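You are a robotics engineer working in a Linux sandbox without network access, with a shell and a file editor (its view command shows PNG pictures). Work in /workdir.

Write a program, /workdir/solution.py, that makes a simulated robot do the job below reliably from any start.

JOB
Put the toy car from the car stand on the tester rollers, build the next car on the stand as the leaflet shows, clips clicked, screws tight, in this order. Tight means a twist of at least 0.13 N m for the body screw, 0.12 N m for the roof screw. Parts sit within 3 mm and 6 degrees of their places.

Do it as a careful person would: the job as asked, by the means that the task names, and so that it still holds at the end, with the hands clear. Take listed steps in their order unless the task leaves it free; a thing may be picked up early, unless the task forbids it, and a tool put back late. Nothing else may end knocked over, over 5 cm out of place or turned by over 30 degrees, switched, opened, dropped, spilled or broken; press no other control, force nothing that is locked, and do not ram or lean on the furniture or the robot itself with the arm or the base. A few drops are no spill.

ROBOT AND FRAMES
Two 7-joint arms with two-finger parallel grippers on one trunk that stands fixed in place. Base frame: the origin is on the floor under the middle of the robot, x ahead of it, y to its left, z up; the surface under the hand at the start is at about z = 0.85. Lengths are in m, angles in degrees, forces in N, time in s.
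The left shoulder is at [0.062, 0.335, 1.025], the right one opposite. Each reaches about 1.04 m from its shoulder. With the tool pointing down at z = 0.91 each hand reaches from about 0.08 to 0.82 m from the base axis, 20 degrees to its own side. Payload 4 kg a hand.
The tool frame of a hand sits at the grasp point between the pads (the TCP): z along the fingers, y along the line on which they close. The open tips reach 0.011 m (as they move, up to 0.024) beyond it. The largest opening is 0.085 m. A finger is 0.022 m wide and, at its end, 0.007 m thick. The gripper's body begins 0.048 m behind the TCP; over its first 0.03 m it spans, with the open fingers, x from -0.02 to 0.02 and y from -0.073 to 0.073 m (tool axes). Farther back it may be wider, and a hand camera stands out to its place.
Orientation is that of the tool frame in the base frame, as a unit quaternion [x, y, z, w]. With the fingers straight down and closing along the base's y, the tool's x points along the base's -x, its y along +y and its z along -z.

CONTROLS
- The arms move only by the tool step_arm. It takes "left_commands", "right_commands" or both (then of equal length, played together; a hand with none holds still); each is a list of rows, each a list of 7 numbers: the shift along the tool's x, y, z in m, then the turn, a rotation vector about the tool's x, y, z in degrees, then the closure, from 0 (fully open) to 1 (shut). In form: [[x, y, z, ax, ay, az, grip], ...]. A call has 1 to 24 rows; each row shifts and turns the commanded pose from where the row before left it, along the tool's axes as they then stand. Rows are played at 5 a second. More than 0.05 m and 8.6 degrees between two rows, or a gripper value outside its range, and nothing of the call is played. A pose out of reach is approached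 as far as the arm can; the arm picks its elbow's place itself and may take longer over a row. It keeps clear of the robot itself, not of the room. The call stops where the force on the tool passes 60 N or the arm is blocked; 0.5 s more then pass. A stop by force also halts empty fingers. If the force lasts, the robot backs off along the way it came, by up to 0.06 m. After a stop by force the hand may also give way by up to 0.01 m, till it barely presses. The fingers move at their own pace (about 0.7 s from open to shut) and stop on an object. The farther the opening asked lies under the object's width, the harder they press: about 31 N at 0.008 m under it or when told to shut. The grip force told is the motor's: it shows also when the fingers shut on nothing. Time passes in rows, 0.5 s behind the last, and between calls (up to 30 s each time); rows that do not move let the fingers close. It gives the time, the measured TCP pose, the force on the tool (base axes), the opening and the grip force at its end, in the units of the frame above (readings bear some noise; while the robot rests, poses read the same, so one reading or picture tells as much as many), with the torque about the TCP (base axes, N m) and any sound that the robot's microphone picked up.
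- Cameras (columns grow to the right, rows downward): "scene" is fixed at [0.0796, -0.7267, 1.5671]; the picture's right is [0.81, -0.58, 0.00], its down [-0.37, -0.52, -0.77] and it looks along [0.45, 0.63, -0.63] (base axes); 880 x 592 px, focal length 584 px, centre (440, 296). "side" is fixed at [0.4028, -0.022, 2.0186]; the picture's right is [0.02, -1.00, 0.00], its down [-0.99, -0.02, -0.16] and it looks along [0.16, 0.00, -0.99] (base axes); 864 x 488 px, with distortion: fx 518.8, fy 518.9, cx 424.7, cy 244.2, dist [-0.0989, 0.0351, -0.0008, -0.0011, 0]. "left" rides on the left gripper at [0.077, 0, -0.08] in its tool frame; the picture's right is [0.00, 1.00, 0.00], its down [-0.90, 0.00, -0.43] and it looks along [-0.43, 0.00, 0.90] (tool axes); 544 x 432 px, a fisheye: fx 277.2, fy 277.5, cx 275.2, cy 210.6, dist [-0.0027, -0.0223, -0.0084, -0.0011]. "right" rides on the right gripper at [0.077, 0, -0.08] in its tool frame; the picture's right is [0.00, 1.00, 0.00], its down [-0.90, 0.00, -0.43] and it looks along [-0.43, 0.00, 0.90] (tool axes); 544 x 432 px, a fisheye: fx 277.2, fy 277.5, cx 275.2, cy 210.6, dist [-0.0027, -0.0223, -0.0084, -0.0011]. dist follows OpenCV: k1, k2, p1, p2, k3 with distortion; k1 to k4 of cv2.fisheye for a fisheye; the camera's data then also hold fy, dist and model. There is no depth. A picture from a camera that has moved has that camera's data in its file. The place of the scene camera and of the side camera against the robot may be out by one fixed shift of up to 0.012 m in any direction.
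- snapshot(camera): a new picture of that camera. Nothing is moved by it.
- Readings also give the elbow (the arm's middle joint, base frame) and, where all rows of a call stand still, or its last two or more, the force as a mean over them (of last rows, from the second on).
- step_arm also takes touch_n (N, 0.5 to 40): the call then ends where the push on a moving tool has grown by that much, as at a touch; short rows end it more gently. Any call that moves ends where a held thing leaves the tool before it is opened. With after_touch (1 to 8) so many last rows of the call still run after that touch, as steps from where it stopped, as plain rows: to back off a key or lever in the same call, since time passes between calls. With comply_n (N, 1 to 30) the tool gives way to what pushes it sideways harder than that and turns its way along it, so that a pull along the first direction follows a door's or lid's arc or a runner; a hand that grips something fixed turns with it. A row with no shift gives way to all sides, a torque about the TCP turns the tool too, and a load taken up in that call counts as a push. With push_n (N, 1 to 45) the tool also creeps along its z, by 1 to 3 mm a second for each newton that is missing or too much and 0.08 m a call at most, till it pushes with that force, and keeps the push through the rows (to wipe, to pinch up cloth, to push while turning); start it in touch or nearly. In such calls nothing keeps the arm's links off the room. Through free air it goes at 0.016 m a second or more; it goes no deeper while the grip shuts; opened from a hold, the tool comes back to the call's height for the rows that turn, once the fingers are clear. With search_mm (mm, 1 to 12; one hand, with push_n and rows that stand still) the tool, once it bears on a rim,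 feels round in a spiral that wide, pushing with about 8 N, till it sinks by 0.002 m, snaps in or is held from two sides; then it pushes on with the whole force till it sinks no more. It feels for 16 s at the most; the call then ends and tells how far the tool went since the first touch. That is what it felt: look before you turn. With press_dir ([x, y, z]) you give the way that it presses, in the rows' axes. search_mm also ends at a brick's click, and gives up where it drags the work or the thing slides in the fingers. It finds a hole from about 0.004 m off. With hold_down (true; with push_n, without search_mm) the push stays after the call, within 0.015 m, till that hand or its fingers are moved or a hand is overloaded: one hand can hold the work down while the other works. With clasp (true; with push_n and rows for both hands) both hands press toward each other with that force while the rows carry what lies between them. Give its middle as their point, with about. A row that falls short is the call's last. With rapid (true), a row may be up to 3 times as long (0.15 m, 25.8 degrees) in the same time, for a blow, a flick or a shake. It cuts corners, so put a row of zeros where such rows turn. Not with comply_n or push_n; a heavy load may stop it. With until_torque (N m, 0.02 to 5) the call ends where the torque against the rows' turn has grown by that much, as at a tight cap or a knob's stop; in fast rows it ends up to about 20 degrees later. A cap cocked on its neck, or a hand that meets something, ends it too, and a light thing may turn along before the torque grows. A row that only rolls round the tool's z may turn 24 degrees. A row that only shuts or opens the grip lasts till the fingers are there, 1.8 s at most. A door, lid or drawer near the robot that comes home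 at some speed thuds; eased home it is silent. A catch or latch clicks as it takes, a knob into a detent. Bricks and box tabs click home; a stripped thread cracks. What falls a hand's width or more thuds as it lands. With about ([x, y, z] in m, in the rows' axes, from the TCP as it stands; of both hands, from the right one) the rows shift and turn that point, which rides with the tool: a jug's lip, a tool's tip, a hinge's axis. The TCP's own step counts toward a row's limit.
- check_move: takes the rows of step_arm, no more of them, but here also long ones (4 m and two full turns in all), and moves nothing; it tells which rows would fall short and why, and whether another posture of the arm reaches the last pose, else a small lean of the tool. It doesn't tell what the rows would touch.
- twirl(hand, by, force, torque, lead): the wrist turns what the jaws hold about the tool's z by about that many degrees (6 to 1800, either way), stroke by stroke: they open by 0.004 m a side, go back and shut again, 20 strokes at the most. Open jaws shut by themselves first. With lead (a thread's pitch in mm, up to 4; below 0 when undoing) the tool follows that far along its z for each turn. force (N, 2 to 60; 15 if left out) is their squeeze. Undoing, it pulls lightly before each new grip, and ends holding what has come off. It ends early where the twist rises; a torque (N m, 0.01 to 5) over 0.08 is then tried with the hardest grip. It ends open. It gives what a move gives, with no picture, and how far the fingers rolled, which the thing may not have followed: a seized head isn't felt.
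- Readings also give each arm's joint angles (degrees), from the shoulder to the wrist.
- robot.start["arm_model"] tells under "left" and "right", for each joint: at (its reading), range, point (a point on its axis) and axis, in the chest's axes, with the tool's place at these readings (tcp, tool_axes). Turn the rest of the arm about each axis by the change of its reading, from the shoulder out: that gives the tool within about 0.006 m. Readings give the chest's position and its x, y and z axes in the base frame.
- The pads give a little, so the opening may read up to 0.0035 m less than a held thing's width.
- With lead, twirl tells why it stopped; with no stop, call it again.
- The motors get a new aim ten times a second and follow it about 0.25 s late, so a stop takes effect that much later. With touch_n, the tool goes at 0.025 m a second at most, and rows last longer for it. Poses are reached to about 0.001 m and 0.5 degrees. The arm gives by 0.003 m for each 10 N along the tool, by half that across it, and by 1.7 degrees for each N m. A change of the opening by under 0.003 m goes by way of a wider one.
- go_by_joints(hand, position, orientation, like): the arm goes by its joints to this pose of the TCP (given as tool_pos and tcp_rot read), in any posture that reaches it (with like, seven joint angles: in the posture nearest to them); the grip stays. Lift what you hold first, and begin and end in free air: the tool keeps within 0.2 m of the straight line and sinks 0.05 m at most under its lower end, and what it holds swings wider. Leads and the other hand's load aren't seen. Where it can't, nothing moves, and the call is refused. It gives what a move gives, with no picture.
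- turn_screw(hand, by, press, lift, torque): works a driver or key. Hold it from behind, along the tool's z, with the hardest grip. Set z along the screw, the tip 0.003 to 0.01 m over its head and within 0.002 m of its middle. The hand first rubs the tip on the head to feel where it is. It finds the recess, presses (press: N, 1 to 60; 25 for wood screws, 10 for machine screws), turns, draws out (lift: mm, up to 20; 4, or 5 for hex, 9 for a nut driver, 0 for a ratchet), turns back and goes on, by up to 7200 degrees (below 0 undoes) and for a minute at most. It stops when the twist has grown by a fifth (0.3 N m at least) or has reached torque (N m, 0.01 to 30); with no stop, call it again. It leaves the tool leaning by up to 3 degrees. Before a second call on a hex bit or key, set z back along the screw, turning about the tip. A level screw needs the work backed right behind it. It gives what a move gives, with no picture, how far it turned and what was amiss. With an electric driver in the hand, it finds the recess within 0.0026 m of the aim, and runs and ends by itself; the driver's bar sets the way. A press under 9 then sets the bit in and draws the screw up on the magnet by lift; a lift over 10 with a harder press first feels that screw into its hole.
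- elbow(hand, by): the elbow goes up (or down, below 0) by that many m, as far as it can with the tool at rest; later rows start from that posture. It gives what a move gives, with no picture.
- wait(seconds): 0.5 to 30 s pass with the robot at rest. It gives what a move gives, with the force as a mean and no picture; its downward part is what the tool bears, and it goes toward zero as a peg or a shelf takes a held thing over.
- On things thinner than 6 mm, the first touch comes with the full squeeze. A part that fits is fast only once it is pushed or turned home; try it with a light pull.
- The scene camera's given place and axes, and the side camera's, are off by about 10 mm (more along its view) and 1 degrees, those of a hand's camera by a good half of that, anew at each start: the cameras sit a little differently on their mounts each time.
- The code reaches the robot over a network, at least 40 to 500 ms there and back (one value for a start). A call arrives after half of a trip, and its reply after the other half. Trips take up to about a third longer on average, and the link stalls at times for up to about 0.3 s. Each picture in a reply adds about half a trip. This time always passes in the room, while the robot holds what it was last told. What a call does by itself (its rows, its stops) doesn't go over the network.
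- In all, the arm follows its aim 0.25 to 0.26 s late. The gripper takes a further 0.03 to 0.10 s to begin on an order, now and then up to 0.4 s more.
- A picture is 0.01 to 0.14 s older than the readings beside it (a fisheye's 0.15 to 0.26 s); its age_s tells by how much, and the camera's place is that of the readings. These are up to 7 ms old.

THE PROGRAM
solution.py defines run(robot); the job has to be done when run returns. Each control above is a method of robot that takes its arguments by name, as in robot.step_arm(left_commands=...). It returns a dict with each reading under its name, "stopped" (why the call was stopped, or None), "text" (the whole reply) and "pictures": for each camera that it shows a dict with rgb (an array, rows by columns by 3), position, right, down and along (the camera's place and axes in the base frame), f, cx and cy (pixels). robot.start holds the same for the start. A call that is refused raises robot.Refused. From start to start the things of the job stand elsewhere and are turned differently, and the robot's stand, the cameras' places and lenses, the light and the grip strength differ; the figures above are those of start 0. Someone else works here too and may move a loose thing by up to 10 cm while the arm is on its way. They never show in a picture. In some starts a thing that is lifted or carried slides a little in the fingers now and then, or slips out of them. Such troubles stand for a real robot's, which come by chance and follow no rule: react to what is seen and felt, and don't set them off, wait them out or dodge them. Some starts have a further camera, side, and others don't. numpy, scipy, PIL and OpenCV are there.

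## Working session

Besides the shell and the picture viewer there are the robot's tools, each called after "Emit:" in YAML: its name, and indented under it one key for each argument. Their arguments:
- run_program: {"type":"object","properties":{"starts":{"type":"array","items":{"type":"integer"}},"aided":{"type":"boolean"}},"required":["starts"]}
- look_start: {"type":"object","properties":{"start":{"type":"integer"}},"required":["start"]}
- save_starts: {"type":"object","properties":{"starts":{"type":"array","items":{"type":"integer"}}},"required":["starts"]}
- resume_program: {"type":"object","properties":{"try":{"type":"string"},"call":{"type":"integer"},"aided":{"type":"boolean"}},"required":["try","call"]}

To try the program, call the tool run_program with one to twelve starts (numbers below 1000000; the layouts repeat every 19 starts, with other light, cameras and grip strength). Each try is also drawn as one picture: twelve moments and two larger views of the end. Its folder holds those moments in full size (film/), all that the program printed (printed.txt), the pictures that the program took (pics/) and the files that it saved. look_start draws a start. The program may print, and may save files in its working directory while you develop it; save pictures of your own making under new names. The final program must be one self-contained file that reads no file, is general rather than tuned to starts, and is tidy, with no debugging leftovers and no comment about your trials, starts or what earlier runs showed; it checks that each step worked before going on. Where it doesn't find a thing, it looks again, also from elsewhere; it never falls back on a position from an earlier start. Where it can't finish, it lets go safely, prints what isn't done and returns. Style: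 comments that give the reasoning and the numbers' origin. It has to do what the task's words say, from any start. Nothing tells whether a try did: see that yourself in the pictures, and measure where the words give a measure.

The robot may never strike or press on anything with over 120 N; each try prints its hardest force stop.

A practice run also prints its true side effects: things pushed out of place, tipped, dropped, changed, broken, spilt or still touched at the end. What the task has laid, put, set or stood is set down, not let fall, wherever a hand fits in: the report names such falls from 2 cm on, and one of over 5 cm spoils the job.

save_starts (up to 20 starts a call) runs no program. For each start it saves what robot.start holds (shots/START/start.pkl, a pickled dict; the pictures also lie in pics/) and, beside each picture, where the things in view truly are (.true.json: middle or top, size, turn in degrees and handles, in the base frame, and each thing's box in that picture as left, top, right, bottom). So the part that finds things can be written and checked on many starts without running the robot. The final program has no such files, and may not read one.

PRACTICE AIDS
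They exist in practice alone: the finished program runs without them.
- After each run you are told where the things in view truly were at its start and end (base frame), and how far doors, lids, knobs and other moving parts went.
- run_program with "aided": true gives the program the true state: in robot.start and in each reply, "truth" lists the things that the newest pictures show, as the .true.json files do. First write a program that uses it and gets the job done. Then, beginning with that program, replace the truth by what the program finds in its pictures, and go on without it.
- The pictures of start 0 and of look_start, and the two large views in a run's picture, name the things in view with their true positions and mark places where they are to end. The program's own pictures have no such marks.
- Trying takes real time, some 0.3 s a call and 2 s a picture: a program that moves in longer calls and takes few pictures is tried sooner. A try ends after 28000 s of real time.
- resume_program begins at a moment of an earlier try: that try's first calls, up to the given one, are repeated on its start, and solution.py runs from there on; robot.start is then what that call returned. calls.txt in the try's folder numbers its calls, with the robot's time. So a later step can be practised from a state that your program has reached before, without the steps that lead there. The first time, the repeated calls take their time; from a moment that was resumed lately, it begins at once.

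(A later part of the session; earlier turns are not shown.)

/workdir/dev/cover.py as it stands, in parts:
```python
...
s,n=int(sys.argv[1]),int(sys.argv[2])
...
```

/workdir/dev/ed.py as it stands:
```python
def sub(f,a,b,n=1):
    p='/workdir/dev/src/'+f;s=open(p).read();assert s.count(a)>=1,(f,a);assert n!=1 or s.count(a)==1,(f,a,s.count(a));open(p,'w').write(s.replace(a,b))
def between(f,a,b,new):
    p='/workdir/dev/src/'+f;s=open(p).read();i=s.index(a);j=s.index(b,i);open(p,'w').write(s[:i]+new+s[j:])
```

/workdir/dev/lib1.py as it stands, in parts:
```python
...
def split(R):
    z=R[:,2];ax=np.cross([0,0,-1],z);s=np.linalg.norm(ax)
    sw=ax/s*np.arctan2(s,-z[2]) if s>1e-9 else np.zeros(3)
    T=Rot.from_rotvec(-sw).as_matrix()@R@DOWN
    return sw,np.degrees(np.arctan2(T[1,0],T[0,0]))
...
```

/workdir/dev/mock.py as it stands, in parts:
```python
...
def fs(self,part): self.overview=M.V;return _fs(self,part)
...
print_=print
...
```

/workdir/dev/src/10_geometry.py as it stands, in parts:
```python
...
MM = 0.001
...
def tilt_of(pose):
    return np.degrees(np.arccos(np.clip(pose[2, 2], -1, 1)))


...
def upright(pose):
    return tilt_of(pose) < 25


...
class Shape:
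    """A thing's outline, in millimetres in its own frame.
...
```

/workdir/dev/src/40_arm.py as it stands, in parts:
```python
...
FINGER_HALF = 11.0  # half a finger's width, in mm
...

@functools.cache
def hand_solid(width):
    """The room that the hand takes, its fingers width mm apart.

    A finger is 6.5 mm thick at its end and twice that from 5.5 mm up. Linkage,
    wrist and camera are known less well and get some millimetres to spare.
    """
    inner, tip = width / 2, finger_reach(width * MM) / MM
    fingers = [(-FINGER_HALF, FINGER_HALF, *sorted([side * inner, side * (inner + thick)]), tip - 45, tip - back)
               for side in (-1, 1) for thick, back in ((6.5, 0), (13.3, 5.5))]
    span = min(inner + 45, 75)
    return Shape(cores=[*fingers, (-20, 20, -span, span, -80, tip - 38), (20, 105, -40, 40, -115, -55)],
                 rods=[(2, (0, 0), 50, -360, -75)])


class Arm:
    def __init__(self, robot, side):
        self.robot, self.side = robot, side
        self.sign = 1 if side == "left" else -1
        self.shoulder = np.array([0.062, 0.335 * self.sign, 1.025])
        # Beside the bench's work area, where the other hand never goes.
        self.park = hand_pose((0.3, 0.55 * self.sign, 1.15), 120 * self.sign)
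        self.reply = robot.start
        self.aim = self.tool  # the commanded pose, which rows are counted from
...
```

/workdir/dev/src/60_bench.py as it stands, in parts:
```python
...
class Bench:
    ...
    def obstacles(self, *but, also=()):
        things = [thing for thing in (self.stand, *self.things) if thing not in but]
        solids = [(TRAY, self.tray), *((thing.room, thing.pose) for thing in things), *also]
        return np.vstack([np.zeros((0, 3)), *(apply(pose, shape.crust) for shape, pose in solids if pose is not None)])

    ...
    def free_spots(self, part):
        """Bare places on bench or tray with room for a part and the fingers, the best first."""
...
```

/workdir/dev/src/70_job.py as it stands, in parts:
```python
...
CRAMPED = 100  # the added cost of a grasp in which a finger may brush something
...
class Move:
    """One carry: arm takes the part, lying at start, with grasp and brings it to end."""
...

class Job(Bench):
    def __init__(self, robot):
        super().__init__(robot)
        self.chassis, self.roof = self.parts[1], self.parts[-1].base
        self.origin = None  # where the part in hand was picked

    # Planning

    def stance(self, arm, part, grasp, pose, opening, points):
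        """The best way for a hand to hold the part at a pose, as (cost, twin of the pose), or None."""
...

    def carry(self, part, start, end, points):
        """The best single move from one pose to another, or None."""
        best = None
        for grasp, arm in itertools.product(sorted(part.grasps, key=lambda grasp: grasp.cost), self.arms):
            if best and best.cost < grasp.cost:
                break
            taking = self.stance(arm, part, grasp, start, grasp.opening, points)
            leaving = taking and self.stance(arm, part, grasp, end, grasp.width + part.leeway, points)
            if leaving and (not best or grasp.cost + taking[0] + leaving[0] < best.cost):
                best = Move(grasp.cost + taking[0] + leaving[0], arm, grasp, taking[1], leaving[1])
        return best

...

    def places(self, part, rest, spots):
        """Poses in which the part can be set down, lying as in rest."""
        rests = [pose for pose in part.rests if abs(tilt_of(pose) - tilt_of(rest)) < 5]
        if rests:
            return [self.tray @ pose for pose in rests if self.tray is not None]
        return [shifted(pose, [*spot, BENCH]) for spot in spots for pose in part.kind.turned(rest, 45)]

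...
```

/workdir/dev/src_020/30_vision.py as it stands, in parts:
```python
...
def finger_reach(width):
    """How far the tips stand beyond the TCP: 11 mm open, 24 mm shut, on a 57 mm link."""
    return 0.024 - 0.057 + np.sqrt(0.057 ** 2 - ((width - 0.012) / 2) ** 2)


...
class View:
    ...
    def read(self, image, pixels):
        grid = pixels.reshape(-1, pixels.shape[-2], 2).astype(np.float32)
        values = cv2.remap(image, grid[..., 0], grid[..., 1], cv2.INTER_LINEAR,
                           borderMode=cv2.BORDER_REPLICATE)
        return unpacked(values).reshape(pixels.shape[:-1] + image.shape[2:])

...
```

```bash
cd /workdir; cat dev/mock.py; cat dev/mk.sh; cat dev/ed.py; ls runs | tail -30
```

```text
"""Kinematic mock: tests the job's logic, reach and clearance with faked vision. usage: mock.py start [trouble seed]"""
exec(open('/workdir/dev/vdev.py').read())
import time,traceback
cv2.setNumThreads(1)
NAMES={'old car':'toy car','ballast ring':'ballast weight','horn':'horn unit','left seat':'bucket seat','right seat':'bucket seat','body':'body shell','roof':'roof panel','front body screw':'body screw','rear body screw':'body screw'}
def world(s):
    V=survey(s);tr=truths(V);c=tr['toy car'][0];c=frame([c[0,3],c[1,3],.8903],yaw=-35);tr['toy car']=[c]
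    tr['tester']=[frame([c[0,3]+.198,c[1,3]-.307,.85],yaw=-90)];tr['driver']=[frame([c[0,3]+.049,c[1,3]-.457,.85])]
    if s==27:
        i=int(np.argmin([flat_distance(T[:3,3],(.54,.183)) for T in tr['body screw']]))
        tr['body screw'][i]=frame([.54,.183,.865],turn([105,0,0]))@frame([0,0,-.014])
    return V,tr
class Obj:
    def __init__(s,name,kind,pose): s.name,s.kind,s.shape,s.pose,s.fixed,s.turn=name,kind,kind.shape,pose,False,0
class Mock:
    class Refused(Exception): pass
    def __init__(m,s,seed):
        m.V,m.tr=world(s);m.rng=np.random.default_rng(seed or 0);m.trouble=bool(seed);m.clock=0;m.warn=[];m.calls=0
        m.T={'left':hand_pose([.3477,.1443,1.2018],0),'right':hand_pose([.3428,-.1552,1.2098],0)};m.w={'left':.085,'right':.085};m.held={'left':None,'right':None}
        m.start=m.reply('');m.blank=np.zeros((432,544,3),np.uint8)
    def bind(m,job):
        m.job=job;m.objs=[];m.stand=frame([*m.tr['toy car'][0][:2,3],STAND_TOP],yaw=-35)
        for t in job.things: m.objs.append(Obj(t.name,t.kind,m.tr[NAMES.get(t.name,t.name)].pop(0)))
    def reply(m,text,stopped=None):
        o={'text':text,'stopped':stopped,'clock':m.clock}
        for s in m.T: o[s+'_tool_pos']=m.T[s][:3,3].tolist();o[s+'_tcp_rot']=Rotation.from_matrix(m.T[s][:3,:3]).as_quat().tolist();o[s+'_gripper_width']=m.w[s];w=apply(m.T[s],-WRIST*UP);g=1 if s=='left' else -1;o[s+'_joint angles']=[-g*np.degrees(np.arctan2(w[1]-.335*g,w[0]-.062))]*7
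        return o
    def say(m,t):
        if t not in m.warn[-3:]: m.warn.append(t)
    def goal(m,part):
        b=m.stand if part.base.name=='stand' else [o for o in m.objs if o.name==part.base.name][0].pose
        return b@part.place
    def grip(m,s,ask):
        T=m.T[s]
        if m.held[s]:
            if ask>m.w[s]+.001:
                o=m.held[s][0];m.held[s]=None;m.w[s]=ask
                if not o.fixed and 'axle' not in o.name and abs(o.shape.lowest(o.pose)-.852)>.004: m.say(f'{o.name} released at {o.shape.lowest(o.pose):.3f}')
            return
        if ask<m.w[s]:
            for o in m.objs:
                p=apply(inverse(T)@o.pose,o.shape.crust);p=p[(abs(p[:,0])<.0107)&(p[:,2]<finger_reach(m.w[s]*.8)-.0003)&(p[:,2]>-.02)&(abs(p[:,1])<m.w[s]/2+.001)]
                if o.name=='body' and any(x.name=='roof' and x.fixed for x in m.objs) or o.fixed and 'screw' in o.name and m.w[s]>.05: continue
                if len(p)>1 and np.ptp(p[:,1])>ask:
                    m.w[s]=np.ptp(p[:,1])
                    if not o.fixed: m.held[s]=(o,frame([0,-(p[:,1].max()+p[:,1].min())/2,0])@inverse(T)@o.pose)
                    return
        m.w[s]=ask
    def fall(m,o,xy):
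        rest=o.kind.rests[-1 if 'axle' in o.name else m.rng.integers(len(o.kind.rests))]
        for k in range(100):
            P=shifted(frame(yaw=m.rng.uniform(0,360))@rest,[*(xy+m.rng.uniform(-1,1,2)*min(.07,.01*k)),.85])
            if P[0,3]>.27 and P[0,3]<.62 and P[1,3]>-.48 and all(x is o or o.shape.gap(P,apply(x.pose,x.shape.crust)*[1,1,0]+[0,0,.856])>.02 for x in m.objs): break
        o.fell=1;o.pose=P;m.say(f'[trouble {o.name} -> {P[:2,3]*1000} tilt {tilt_of(P):.0f}]')
    def step_arm(m,left_commands=None,right_commands=None,touch_n=None,until_torque=None):
        s='left' if left_commands else 'right';rows=left_commands or right_commands;arm=getattr(m.job,s);m.calls+=1
        assert 1<=len(rows)<=24;m.clock+=.8;text=''
        for r in rows:
            sh,an=np.linalg.norm(r[:3]),np.linalg.norm(r[3:6])
            if sh>.05 or an>(24.001 if r[:5]==[0]*5 else 8.6) or not 0<=r[6]<=1: raise AssertionError(f'bad row {r}')
        for r in rows:
            m.clock+=.2;m.grip(s,.085*(1-r[6]));N=m.T[s]@frame(r[:3],turn(r[3:6]))
            line=N[:3,3]-WRIST*N[:3,2]-arm.shoulder;L=np.linalg.norm(line)
            if L>.735 or L<.24: m.say(f'out of reach {s} {N[:3,3]} {L:.3f}');return m.reply('hand out of reach')
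            f=turn(unit(np.cross(UP,line))*np.degrees(np.arccos((L*L+FOREARM**2-UPPER_ARM**2)/(2*L*FOREARM))))@unit(line)
            if f@N[:3,2]<np.cos(np.radians(118)): m.say(f'bend {s} {N[:3,3]}')
            h=m.held[s]
            if until_torque and r[5]>0:
                o=min(m.objs,key=lambda o:flat_distance(o.pose[:3,3],N[:3,3])+('screw' not in o.name));o.turn+=r[5]
                if o.turn>1500: m.T[s]=N;return m.reply('','torque')
            if h and touch_n:
                o=h[0];P=N@h[1];part=arm.load;G=m.goal(part);d=flat_distance(P[:3,3],G[:3,3])
                z=P[2,3]-(G[2,3] if d<.001 else G[2,3]+part.entry) if d<.02 else o.shape.lowest(P)-.852
                for R in part.rests:
                    R=m.job.tray@R
                    if flat_distance(P[:3,3],R[:3,3])<.003 and abs(tilt_of(R)-tilt_of(P))<5: z=P[2,3]-R[2,3]
                if z<0:
                    m.T[s]=raised(N,-z);o.pose=m.T[s]@h[1]
                    if d<.001: o.fixed=True;o.pose=min(o.kind.twins(G),key=lambda t:np.linalg.norm(t-o.pose));text='heard: snap'*part.clips
                    return m.reply(text,'touch')
            m.T[s]=N
            if h:
                h[0].pose=N@h[1] if not h[0].fixed else h[0].pose
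                if m.trouble and not touch_n and len(h[0].kind.rests)>1 and np.linalg.norm(r[:3])>.015 and m.rng.random()<(.06 if 'axle' in h[0].name and not hasattr(h[0],'fell') else .01):
                    m.held[s]=None;m.w[s]=0;m.fall(h[0],N[:2,3]);return m.reply('','a held thing left')
            for o in m.objs:
                if h and o is h[0]: continue
                if np.linalg.norm(o.pose[:3,3]-N[:3,3])>.45: continue
                if m.trouble and not o.fixed and 'axle' not in o.name and len(o.kind.rests)>1 and np.linalg.norm(o.pose[:3,3]-N[:3,3])<.1 and N[2,3]>.93 and m.rng.random()<.004: m.fall(o,o.pose[:2,3]+m.rng.uniform(-.06,.06,2))
                pts=apply(o.pose,o.shape.crust);g=hand_solid(int(round(m.w[s]*1000))).gap(N,pts)
                if g<-.0012 and not(o.fixed and 'screw' in o.name and not touch_n and np.linalg.norm(r[:3])<.002) or o.name=='driver' and g<.012: m.say(f'{s} hand hits {o.name} {g*1000:.0f} (doing {getattr(m,"doing","")})')
                if h and not touch_n and not h[0].fixed and h[0].name!='body' and h[0].shape.gap(h[0].pose,pts)<-.001: m.say(f'{h[0].name} hits {o.name}')
        return m.reply(text)
    def twirl(m,hand,by,force,torque,lead):
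        m.clock+=6;m.T[hand]=m.T[hand]@frame(yaw=by/2);m.w[hand]=.0225;return m.reply('','the twist at the wrist rose to the torque asked for')
    def snapshot(m,camera):
        m.clock+=.5;C=m.T[camera]@CAMERA
        return {'text':'','stopped':None,'pictures':{camera:dict(rgb=m.blank,right=C[:3,0],down=C[:3,1],along=C[:3,2],f=277,cx=275,cy=210,dist=[0]*4)}}
def noisy(P): return shifted(P,M.rng.normal(0,.0002,3))
def mid(o,P): return apply(P,o.shape.middle)
def near(shape,pose,lim):
    o=min((o for o in M.objs if o.shape is shape),key=lambda o:np.linalg.norm(mid(o,o.pose)-mid(o,pose)))
    P=o.pose
    if o.kind.symmetry==ROUND: P=P@frame(yaw=yaw_of(inverse(P)@pose))
    else: P=min(o.kind.twins(P),key=lambda t:np.linalg.norm(t-pose))
    return (noisy(P),.6) if np.linalg.norm(mid(o,P)-mid(o,pose))<lim else (pose,.1)
def fit(shape,pose,views,slack,*a,**k): return near(CHASSIS if isinstance(shape,Group) else shape,pose,.006)
def slide(shape,pose,*a): return pose
def sag(*a): return 0
def find_tray(v,a): return frame([M.stand[0,3]-.191,M.stand[1,3]-.357,BENCH])
def refine(kind,pose,views,others=()): return near(kind.shape,pose,.01)[::-1] if len(best_views(views,apply(pose,kind.shape.middle),5,others))>1 else (0,pose)
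def colour_match(*a): return .9
def calibrate(v): return np.eye(4),200
def find(kind,views,area,others=()):
    return [(.6,noisy(o.pose)) for o in M.objs if o.shape is kind.shape and o.kind.colour==kind.colour and area[0]<o.pose[0,3]<area[1] and area[2]<o.pose[1,3]<area[3] and len(best_views(views,mid(o,o.pose),5))>1 and not any(sh is o.shape and np.linalg.norm(P[:3,3]-o.pose[:3,3])<.008 for sh,P in others)]
_fs=Bench.free_spots
def fs(self,part): self.overview=M.V;return _fs(self,part)
Bench.free_spots=fs
_plan=Job.plan
def plan(self,part):
    t=time.time();M.doing=part.name;mv=_plan(self,part);g=part.grasps.index(mv.grasp)
    if not mv.final or mv.cost>14 or g>3 or time.time()-t>5: M.say(f"{part.name}:{mv.arm.side[0]} g{g} c{mv.cost:.0f}"+('' if mv.final else f' relay->{np.round(mv.end[:2,3]*1000)} t{tilt_of(mv.end):.0f}')+f' {time.time()-t:.0f}s')
    return mv
Job.plan=plan
print_=print
def print(*a,**k): M.say('>'+' '.join(map(str,a)))
for arg in sys.argv[1:]:
    s,seed=(list(map(int,arg.split(':')))+[0])[:2];t=time.time()
    M=Mock(s,seed);J=Job(M);M.bind(J)
    try: J.run()
    except Exception: traceback.print_exc()
    print_(f'== {arg} clock {M.clock:.0f} calls {M.calls} cpu {time.time()-t:.0f}:',' | '.join(M.warn),flush=True)
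cd /workdir; cat dev/src/*.py dev/hook2.py > solution.py
def sub(f,a,b,n=1):
    p='/workdir/dev/src/'+f;s=open(p).read();assert s.count(a)>=1,(f,a);assert n!=1 or s.count(a)==1,(f,a,s.count(a));open(p,'w').write(s.replace(a,b))
def between(f,a,b,new):
    p='/workdir/dev/src/'+f;s=open(p).read();i=s.index(a);j=s.index(b,i);open(p,'w').write(s[:i]+new+s[j:])
017_start29
017_start30
017_start31
017_start32
017_start33
017_start34
017_start35
017_start36
017_start37
018_start0
019_start38
019_start39
019_start40
019_start41
019_start42
019_start43
019_start44
019_start45
019_start46
019_start47
019_start48
019_start49
020_start50
020_start51
020_start52
020_start53
020_start54
020_start55
020_start56
020_start57
```

```bash
cd /workdir; cp -r dev/src dev/src_pre21; python3 - <<'E'
exec(open('dev/ed.py').read())
between('40_arm.py','@functools.cache\ndef hand_solid','class Arm:','''@functools.cache
def hand_solid(width):
    """The room that the hand takes, its fingers width mm apart.

    A finger is 6.5 mm thick at its end and twice that from 5.5 mm up; over its pad come the
    links that carry it. Wrist and camera are known less well and get some millimetres to spare.
    """
    inner, tip = width / 2, finger_reach(width * MM) / MM
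    layers = ((FINGER_HALF, 6.5, 0), (FINGER_HALF, 13.3, 5.5), (14, 22, 34), (14, 32, 41))
    fingers = [(-half, half, *sorted([side * inner, side * (inner + thick)]), -80, tip - back)
               for side in (-1, 1) for half, thick, back in layers]
    links = [(-20, 20, -span, span, -80, tip - back) for span, back in ((inner + 14, 38), (48, 62), (64, 75))]
    return Shape(cores=[*fingers, *links, (20, 105, -40, 40, -115, -55)], rods=[(2, (0, 0), 50, -360, -75)])


''')
between('70_job.py','    def carry(self, part','    def places(self','''    def stances(self, part, pose, points, ways, taking):
        """For those of the ways, each an arm and a grasp, that can take or leave the part at a pose: the stance."""
        found = {(arm, grasp): self.stance(arm, part, grasp, pose, grasp.opening if taking else grasp.width + part.leeway, points)
                 for arm, grasp in ways}
        return {way: stance for way, stance in found.items() if stance}

    def moves(self, part):
        """The move to the part's place; then those to a free spot, upright if it can be, from which that gets easier."""
        stances = functools.partial(self.stances, part, points=self.obstacles(part))
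        ways = list(itertools.product(self.arms, part.grasps))
        taking = stances(part.pose, ways=ways, taking=True)
        endings = [stances(part.goal, ways=ways, taking=False)]
        move = cheapest(taking, endings[0]) if upright(part.pose) else None
        if move:
            move.final = True
            yield move
        spots = self.free_spots(part) if taking else []
        for rest in part.kind.rests:
            if tilt_of(rest) > tilt_of(part.pose) + 30:
                continue
            for pose in self.places(part, rest, spots):
                move = cheapest(taking, stances(pose, ways=taking, taking=False))
                if move:
                    onward = (cheapest(stances(pose, ways=ending, taking=True), ending) for ending in endings)
                    if any(later and later.cost < CRAMPED for later in onward):
                        yield move
            if upright(rest):
                endings = [stances(pose, ways=ways, taking=False) for pose in self.places(part, rest, spots[:3])]

''')
sub('70_job.py','''class Job(Bench):''','''def cheapest(taking, leaving):
    """The best move that the stances at two poses allow, or None."""
    moves = [Move(grasp.cost + cost + leaving[arm, grasp][0], arm, grasp, start, leaving[arm, grasp][1])
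             for (arm, grasp), (cost, start) in taking.items() if (arm, grasp) in leaving]
    return min(moves, key=lambda move: move.cost, default=None)


class Job(Bench):''')
E
(timeout 550 python3 dev/cover.py 19 14 2 4 6 > /tmp/c1.txt 2>&1 &) ; timeout 550 python3 dev/cover.py 22 14 3 5 8 10 > /tmp/c2.txt 2>&1; sleep 20; cut -c1-330 /tmp/c1.txt /tmp/c2.txt
```

```text
    ! tray xy [124. 303.] z [ 1.   0.2 -0.1] x [-0.2  1.   0. ] gap 9 g10:L57 - -17 | g11:L8 l -7 | g12:L8 l -7
    Crrl tray xy [153. 241.] z [-0.6  0.8 -0.1] x [-0.8 -0.6  0. ] gap 14 g10:L57 l -12 | g11:L8 lr -1 | g12:L8 l -1
    ! tray xy [168. 266.] z [-0.  -1.  -0.1] x [ 1. -0.  0.] gap 4 g10:L57 r -4 | g11:L8 lr -7 | g12:L8 lr -7
    ! tray xy [169. 240.] z [-0.6  0.8 -0.1] x [-0.8 -0.6  0. ] gap 21 g10:L57 l -12 | g11:L8 lr -4 | g12:L8 l -4
    ! tray xy [152. 263.] z [-0.1  1.  -0.1] x [-1.  -0.1  0. ] gap 11 g10:L57 l -18 | g11:L8 l -7 | g12:L8 l -7
motor axle 1s rl ! lll lll lll Crrl rll lll ! ! ll lll ! ll
/workdir/dev/cover.py:18: RuntimeWarning: invalid value encountered in arccos
  e=(low>.5,bool(r),gap,f'g{k}:L{np.degrees(np.arccos(-T[2,2])):.0f} {r or "-"} {gap:.0f}'+('' if low>.5 else f' low{low:.1f}'))
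    Crrl tray xy [110. 201.] z [-1.  -0.3  0. ] x [-0. -0. -1.] gap 4 g13:Lnan lr -2 | g14:L45 lr -1 | g15:L60 lr -4 | g16:Lnan lr -2 | g17:L45 - 8 | g18:L60 - -2
    ! tray xy [177. 302.] z [-0.9 -0.4  0. ] x [ 0.4 -0.9  0. ] gap 18 g7:L0 l -19 | g8:L45 lr -16 | g9:L60 lr -20 | g10:L0 l -19 | g11:L45 - -19 | g12:L60 - -20
    Clrl tray xy [119. 254.] z [-1.   0.3  0. ] x [-0.3 -1.   0. ] gap 11 g7:L0 lr -7 | g8:L45 lr -1 | g9:L60 lr -3 | g10:L0 r -7 | g11:L45 - -11 | g12:L60 - -10
horn 2s rl ll Crrl rll ll ll ! lll lll Clrl rll ll lll lll
    Crl tray xy [-116. -234.] z [-0.6 -0.8  0. ] x [ 0.8 -0.6  0. ] gap 2 g8:L0 r -3 | g9:L45 r -1 | g10:L60 r -1 | g11:L0 r -3 | g12:L45 lr -2 | g13:L60 lr -14
    ! tray xy [11. 40.] z [ 0.5 -0.9  0. ] x [ 0. -0. -1.] gap 7 g14:L0 r -6 | g15:L45 r -5 | g16:L60 r -6 | g17:L0 lr -6 | g18:L45 lr -5 | g19:L60 lr -6
left seat 3s rll rrl ll rl rrl rrl ll Crl rrl rrl rrl rrl ! rll
    Clll tray xy [124. 312.] z [ 0.  0. -1.] x [-0.2  1.   0. ] gap 2 g7:L55 lr -0
    ! tray xy [139. 285.] z [-0. -0. -1.] x [ 0.5 -0.8  0. ] gap 2 g7:L55 lr -4
    ! tray xy [153. 261.] z [-0.  0. -1.] x [-0.8 -0.6  0. ] gap 3 g7:L55 l -14
    ! tray xy [137. 263.] z [-0.  0. -1.] x [-1.  -0.2  0. ] gap 1 g7:L55 r -4
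    ! tray xy [159. 230.] z [-0.  0. -1.] x [-0.7 -0.7  0. ] gap 15 g7:L55 l -11
    Clll tray xy [114. 150.] z [-0. -0. -1.] x [ 1.  -0.2  0. ] gap 2 g7:L55 l -1
    ! tray xy [169. 270.] z [-0.  0. -1.] x [-0.8 -0.6  0. ] gap 7 g7:L55 l -13
    ! tray xy [172. 283.] z [ 0. -0. -1.] x [0.7 0.7 0. ] gap 1 g7:L55 l -13
front axle 2s Clll ! ! rll ! ! Clll lll ! lll ! lll lll lll
    Crll tray xy [ 75. 127.] z [-0.9 -0.5  0. ] x [ 0.5 -0.9  0. ] gap 5 g2:L0 lr -2 | g3:L45 lr -5 | g4:L60 lr -6 | g5:L0 l -2 | g6:L45 l -2 | g7:L60 - -2
    ! tray xy [-10.   3.] z [ 0.7 -0.7  0. ] x [0.7 0.7 0. ] gap 11 g2:L0 r -6 | g3:L45 r -7 | g4:L60 r -12 | g5:L0 lr -6 | g6:L45 lr -6 | g7:L60 r -11
    ! tray xy [137. 319.] z [0.8 0.6 0. ] x [-0.6  0.8  0. ] gap 14 g2:L0 l -18 | g3:L45 - -19 | g4:L60 - -32 | g5:L0 l -18 | g6:L45 lr -7 | g7:L60 lr -6
    ! tray xy [157. 301.] z [ 0.9 -0.3  0. ] x [0.3 0.9 0. ] gap 14 g2:L0 - -18 | g3:L45 - -15 | g4:L60 - -13 | g5:L0 l -18 | g6:L45 l -17 | g7:L60 lr -15
    Crll tray xy [16. 83.] z [1. 0. 0.] x [-0.  1.  0.] gap 8 g2:L0 lr -0 | g3:L45 - -5 | g4:L60 - -6 | g5:L0 lr -0 | g6:L45 lr -2 | g7:L60 - -10
    ! tray xy [-114. -145.] z [0.7 0.7 0. ] x [-0.7  0.7  0. ] gap 6 g2:L0 lr -3 | g3:L45 l -3 | g4:L60 l -4 | g5:L0 lr -3 | g6:L45 - 1 | g7:L60 - 2
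    ! tray xy [171. 277.] z [-0.9 -0.4  0. ] x [ 0.4 -0.9  0. ] gap 14 g2:L0 l -10 | g3:L45 lr -11 | g4:L60 lr -8 | g5:L0 l -10 | g6:L45 - -17 | g7:L60 - -15
    ! tray xy [154. 289.] z [-1.   0.2  0. ] x [-0.2 -1.   0. ] gap 14 g2:L0 l -14 | g3:L45 lr -14 | g4:L60 lr -10 | g5:L0 - -14 | g6:L45 - -15 | g7:L60 - -13
    Clll tray xy [-62.  -3.] z [-0.7  0.8  0. ] x [-0.8 -0.7  0. ] gap 9 g2:L0 lr -0 | g3:L45 lr -0 | g4:L60 r -0 | g5:L0 r -0 | g6:L45 r -7 | g7:L60 r -14
    ! tray xy [111. 214.] z [-0.7 -0.7  0. ] x [ 0.7 -0.7  0. ] gap 2 g2:L0 l -3 | g3:L45 lr -3 | g4:L60 lr -4 | g5:L0 l -3 | g6:L45 l -9 | g7:L60 - -31
ballast ring 3s lll Crll ! ! ! Crll ! ! lll ! Clll lll ! lll
    ! tray xy [143. 292.] z [0.9 0.4 0. ] x [-0.4  0.9  0. ] gap 21 g8:L0 l -14 | g9:L45 - -20 | g10:L60 - -20 | g11:L0 l -14 | g12:L45 lr -6 | g13:L60 lr -2
    ! tray xy [127. 256.] z [0.6 0.8 0. ] x [ 0.8 -0.6  0. ] gap 6 g20:L0 l 8 | g21:L45 l -15 | g22:L60 l -30 | g23:L0 l 8 | g24:L45 lr 8 | g25:L60 lr 1
    ! tray xy [172. 311.] z [-1.  -0.2  0. ] x [ 0.2 -1.   0. ] gap 21 g8:L0 l -20 | g9:L45 lr -18 | g10:L60 lr -20 | g11:L0 - -20 | g12:L45 - -20 | g13:L60 - -19
    ! tray xy [149. 304.] z [-0.9  0.5  0. ] x [-0.5 -0.9  0. ] gap 21 g8:L0 l -19 | g9:L45 l -20 | g10:L60 l -15 | g11:L0 - -19 | g12:L45 - -20 | g13:L60 - -19
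    ! tray xy [-33. -20.] z [-1.   0.2  0. ] x [-0.2 -1.   0. ] gap 16 g8:L0 lr -0 | g9:L45 lr -4 | g10:L60 - -4 | g11:L0 lr -0 | g12:L45 r -17 | g13:L60 - -49
    ! tray xy [119. 262.] z [0.3 0.9 0. ] x [ 0.9 -0.3  0. ] gap 3 g20:L0 l 0 | g21:L45 l -15 | g22:L60 l -24 | g23:L0 l 0 | g24:L45 lr 8 | g25:L60 lr 2
    ! tray xy [131. 294.] z [0.9 0.5 0. ] x [ 0.5 -0.9  0. ] gap 20 g20:L0 l -9 | g21:L45 - -20 | g22:L60 - -29 | g23:L0 l -9 | g24:L45 lr 2 | g25:L60 lr 1
    ! tray xy [150. 316.] z [0.9 0.4 0. ] x [ 0.4 -0.9  0. ] gap 17 g20:L0 l -19 | g21:L45 - -20 | g22:L60 - -32 | g23:L0 l -19 | g24:L45 lr -15 | g25:L60 lr -14
    ! tray xy [144. 262.] z [-0.2  1.   0. ] x [-1.  -0.2  0. ] gap 23 g8:L0 l -4 | g9:L45 l -18 | g10:L60 l -20 | g11:L0 l -4 | g12:L45 lr 6 | g13:L60 r -9
    ! tray xy [162. 339.] z [ 0. -1.  0.] x [-1. -0.  0.] gap 17 g20:L0 l -19 | g21:L45 lr -20 | g22:L60 lr -20 | g23:L0 l -19 | g24:L45 l -20 | g25:L60 l -20
dashboard 1s ! ! ! ! ! rl ! ! ll ! ! rl ll !
/workdir/dev/cover.py:18: RuntimeWarning: invalid value encountered in arccos
  e=(low>.5,bool(r),gap,f'g{k}:L{np.degrees(np.arccos(-T[2,2])):.0f} {r or "-"} {gap:.0f}'+('' if low>.5 else f' low{low:.1f}'))
    Clrl tray xy [115. 213.] z [-0. -0. -1.] x [ 0.4 -0.9  0. ] gap 11 g8:L45 lr -5 low-11.4 | g9:L30 lr -1 | g10:L0 l 6 | g11:L45 lr -1 | g12:L60 lr -3 | g13:Lnan l 6 | g14:L45 lr -1 | g15:L60 lr -3
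    ! tray xy [ 65. 197.] z [-0.7 -0.8  0. ] x [ 0.8 -0.7  0. ] gap 2 g4:L0 lr -6 | g5:L45 lr -6 | g6:L60 lr -6 | g7:L0 l -6 | g8:L45 l -4 | g9:L60 l -30 | g11:L47 l -30 low-21.1 | g12:L30 l -24 | g14:L47 l -30 low-21.1 | g15:L30 l -24
front body screw 10s lll rl lll lll rll rll lll Clrl lll lll ! lll lll lll
```

```bash
cd /workdir; cat > dev/t19.py <<'E'
src=open('/workdir/dev/cover.py').read().split('rng=np')[0];exec(src)
part=J.parts[8]
for k,p in enumerate(J.parts): p.pose=p.goal if k<8 else home[p]
spots=fs(J,part);pts=J.obstacles(part);print_=__builtins__.print
print_(np.round(np.array(spots)*1000), J.tray[:3,3])
for k,g in enumerate(part.grasps):
    print_(k,g.width,[ (a.side[0],s and round(s[0])) for a in J.arms for s in [J.stance(a,part,g,part.goal,g.width+3.3,pts)]],
      [sum(bool(J.stance(a,part,g,P,g.width+3.3,pts)) for P in J.places(part,r,spots) for a in J.arms) for r in part.kind.rests])
E
python3 dev/t19.py 22 1; cat dev/vdev.py | head -50; ls runs/020_start50 | head -5; ls runs/020_start50/film
```

```text
[[516. 241.]
 [406. -99.]] [ 0.45 -0.07  0.85]
0 44 [('l', 2), ('r', None)] [21, 0, 0, 0, 0]
1 44 [('l', 2), ('r', None)] [23, 0, 0, 0, 0]
2 44 [('l', 1), ('r', None)] [22, 0, 0, 0, 0]
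3 44 [('l', 1), ('r', None)] [21, 0, 0, 0, 0]
4 44 [('l', 1), ('r', None)] [23, 0, 0, 0, 0]
5 44 [('l', 1), ('r', None)] [22, 0, 0, 0, 0]
6 9 [('l', 7), ('r', None)] [21, 0, 0, 0, 0]
7 9 [('l', 6), ('r', None)] [21, 0, 0, 0, 0]
8 44 [('l', None), ('r', None)] [0, 21, 0, 0, 0]
9 44 [('l', None), ('r', None)] [0, 15, 0, 0, 0]
10 44 [('l', 110), ('r', None)] [16, 3, 0, 0, 0]
11 44 [('l', None), ('r', None)] [0, 21, 0, 0, 0]
12 44 [('l', None), ('r', None)] [0, 15, 0, 0, 0]
13 44 [('l', None), ('r', None)] [0, 3, 0, 0, 0]
14 9 [('l', None), ('r', None)] [0, 0, 21, 0, 0]
15 9 [('l', None), ('r', None)] [0, 0, 19, 0, 0]
16 9 [('l', None), ('r', None)] [18, 0, 13, 0, 0]
17 9 [('l', None), ('r', None)] [0, 0, 21, 0, 0]
18 9 [('l', None), ('r', None)] [0, 0, 19, 0, 0]
19 9 [('l', None), ('r', None)] [0, 0, 13, 0, 0]
20 44 [('l', None), ('r', None)] [0, 0, 0, 21, 0]
21 44 [('l', 111), ('r', None)] [0, 0, 0, 15, 0]
22 44 [('l', 109), ('r', None)] [16, 0, 0, 3, 0]
23 44 [('l', None), ('r', None)] [0, 0, 0, 21, 0]
24 44 [('l', None), ('r', None)] [0, 0, 0, 15, 0]
25 44 [('l', None), ('r', None)] [0, 0, 0, 3, 0]
26 9 [('l', None), ('r', None)] [0, 0, 0, 0, 21]
27 9 [('l', None), ('r', None)] [0, 0, 0, 0, 19]
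28 9 [('l', None), ('r', None)] [18, 0, 0, 0, 13]
29 9 [('l', None), ('r', None)] [0, 0, 0, 0, 21]
30 9 [('l', None), ('r', None)] [0, 0, 0, 0, 19]
31 9 [('l', None), ('r', None)] [0, 0, 0, 0, 13]
import glob,pickle,sys,os
_src=''.join(open(f).read() for f in sorted(glob.glob('/workdir/dev/src/*.py')))
exec(compile(_src,'src','exec'))
np.set_printoptions(suppress=True,precision=2,linewidth=170)
def mnt(t,r): return frame(CAMERA[:3,:3].T@np.array(t)/1000,turn(r))
M0={'left':mnt([-9.48,.07,4.45],[-.41,-.29,-.66]),'right':mnt([-.45,.67,11.9],[-.33,-.37,.34])}
M10={'left':mnt([4.75,5.5,-1.0],[-.21,-.17,.3])}
M4={'left':mnt([-5.1,.6,12],[-.04,-.68,.2]),'right':mnt([-4.5,-1.95,-1],[.2,.18,-.15])}
def load(f,m=None):
    d=pickle.load(open('/workdir/runs/'+f+'.pkl','rb'));return View(d['pic'],d['pose'][0],d.get('width') or 0.085,m if m is not None else d['mount'])
def draw(v,items,sc=5,pad=15,gam=0.7,size=None,others=()):
    px=np.vstack([v.project(apply(p,s.corners)) for s,p in items])
    lo=np.maximum(px.min(0)-pad,0).astype(int);hi=np.minimum(px.max(0)+pad,v.size).astype(int)
    if (hi-lo<4).any(): return np.zeros((10,10,3),np.uint8)
    if size: sc=size/max(hi-lo)
    im=(255*(v.rgb[lo[1]:hi[1],lo[0]:hi[0],::-1]/255.)**gam).astype(np.uint8)
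    im=cv2.resize(im,None,fx=sc,fy=sc,interpolation=cv2.INTER_CUBIC)
    for s,p in items:
        for q in v.edges(s,p,[*others,*[i for i in items if i[0] is not s]])[1]:
            cv2.circle(im,tuple(np.round(((q-lo+.5)*sc-.5)*8).astype(int)),8,(255,0,255),-1,cv2.LINE_AA,3)
    return im
def sheet(ims,cols,out='/workdir/dev/a.png'):
    H=max(i.shape[0] for i in ims);W=max(i.shape[1] for i in ims)
    ims=[np.pad(i,((0,H-i.shape[0]),(0,W-i.shape[1]),(0,0))) for i in ims]
    while len(ims)%cols: ims.append(np.zeros_like(ims[0]))
    cv2.imwrite(out,np.vstack([np.hstack(ims[i:i+cols]) for i in range(0,len(ims),cols)]))
def pp(T): return f'{T[:3,3]*1000} yaw {yaw_of(T):.2f} tilt {tilt_of(T):.2f}'
def loadrun(run,side=None):
    out=[]
    for f in sorted(glob.glob(f'/workdir/runs/{run}/v*.pkl')):
        d=pickle.load(open(f,'rb'))
        if side and d['side']!=side: continue
        v=View(d['pic'],d['pose'][0],d['width'],d['mount']);v.side=d['side'];v.truth=d['truth'];v.file=f;out.append(v)
    return out
def pm(M): return f'{CAMERA[:3,:3]@M[:3,3]*1000} {turn_vector(M[:3,:3])}'
def survey(s):
    run='013' if s<27 else '017'
    MM_=pickle.load(open('/workdir/dev/mounts.pkl','rb'));vs=loadrun(f'{run}_start{s}')
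    for v in vs: v.mount(MM_[s,v.side])
    return vs
def truths(vs):
    out={}
    for v in vs:
        t=v.truth
        if not t: continue
        for x in (t['things'] if isinstance(t,dict) else t):
            c=x.get('centre',x.get('top'));out[x['name'],tuple(c)]=x
    res={}
    for (n,c),x in out.items():
        res.setdefault(n,[]).append(frame([c[0],c[1],x['foot_top_z'][0] if 'foot_top_z' in x else c[2]],yaw=x.get('yaw',0)))
calls.txt
film
film.png
log.txt
pics
00_0s.png
01_49s.png
02_130s.png
03_185s.png
04_270s.png
05_380s.png
06_598s.png
07_829s.png
08_1025s.png
09_1212s.png
10_1494s.png
11_1692s.png
```

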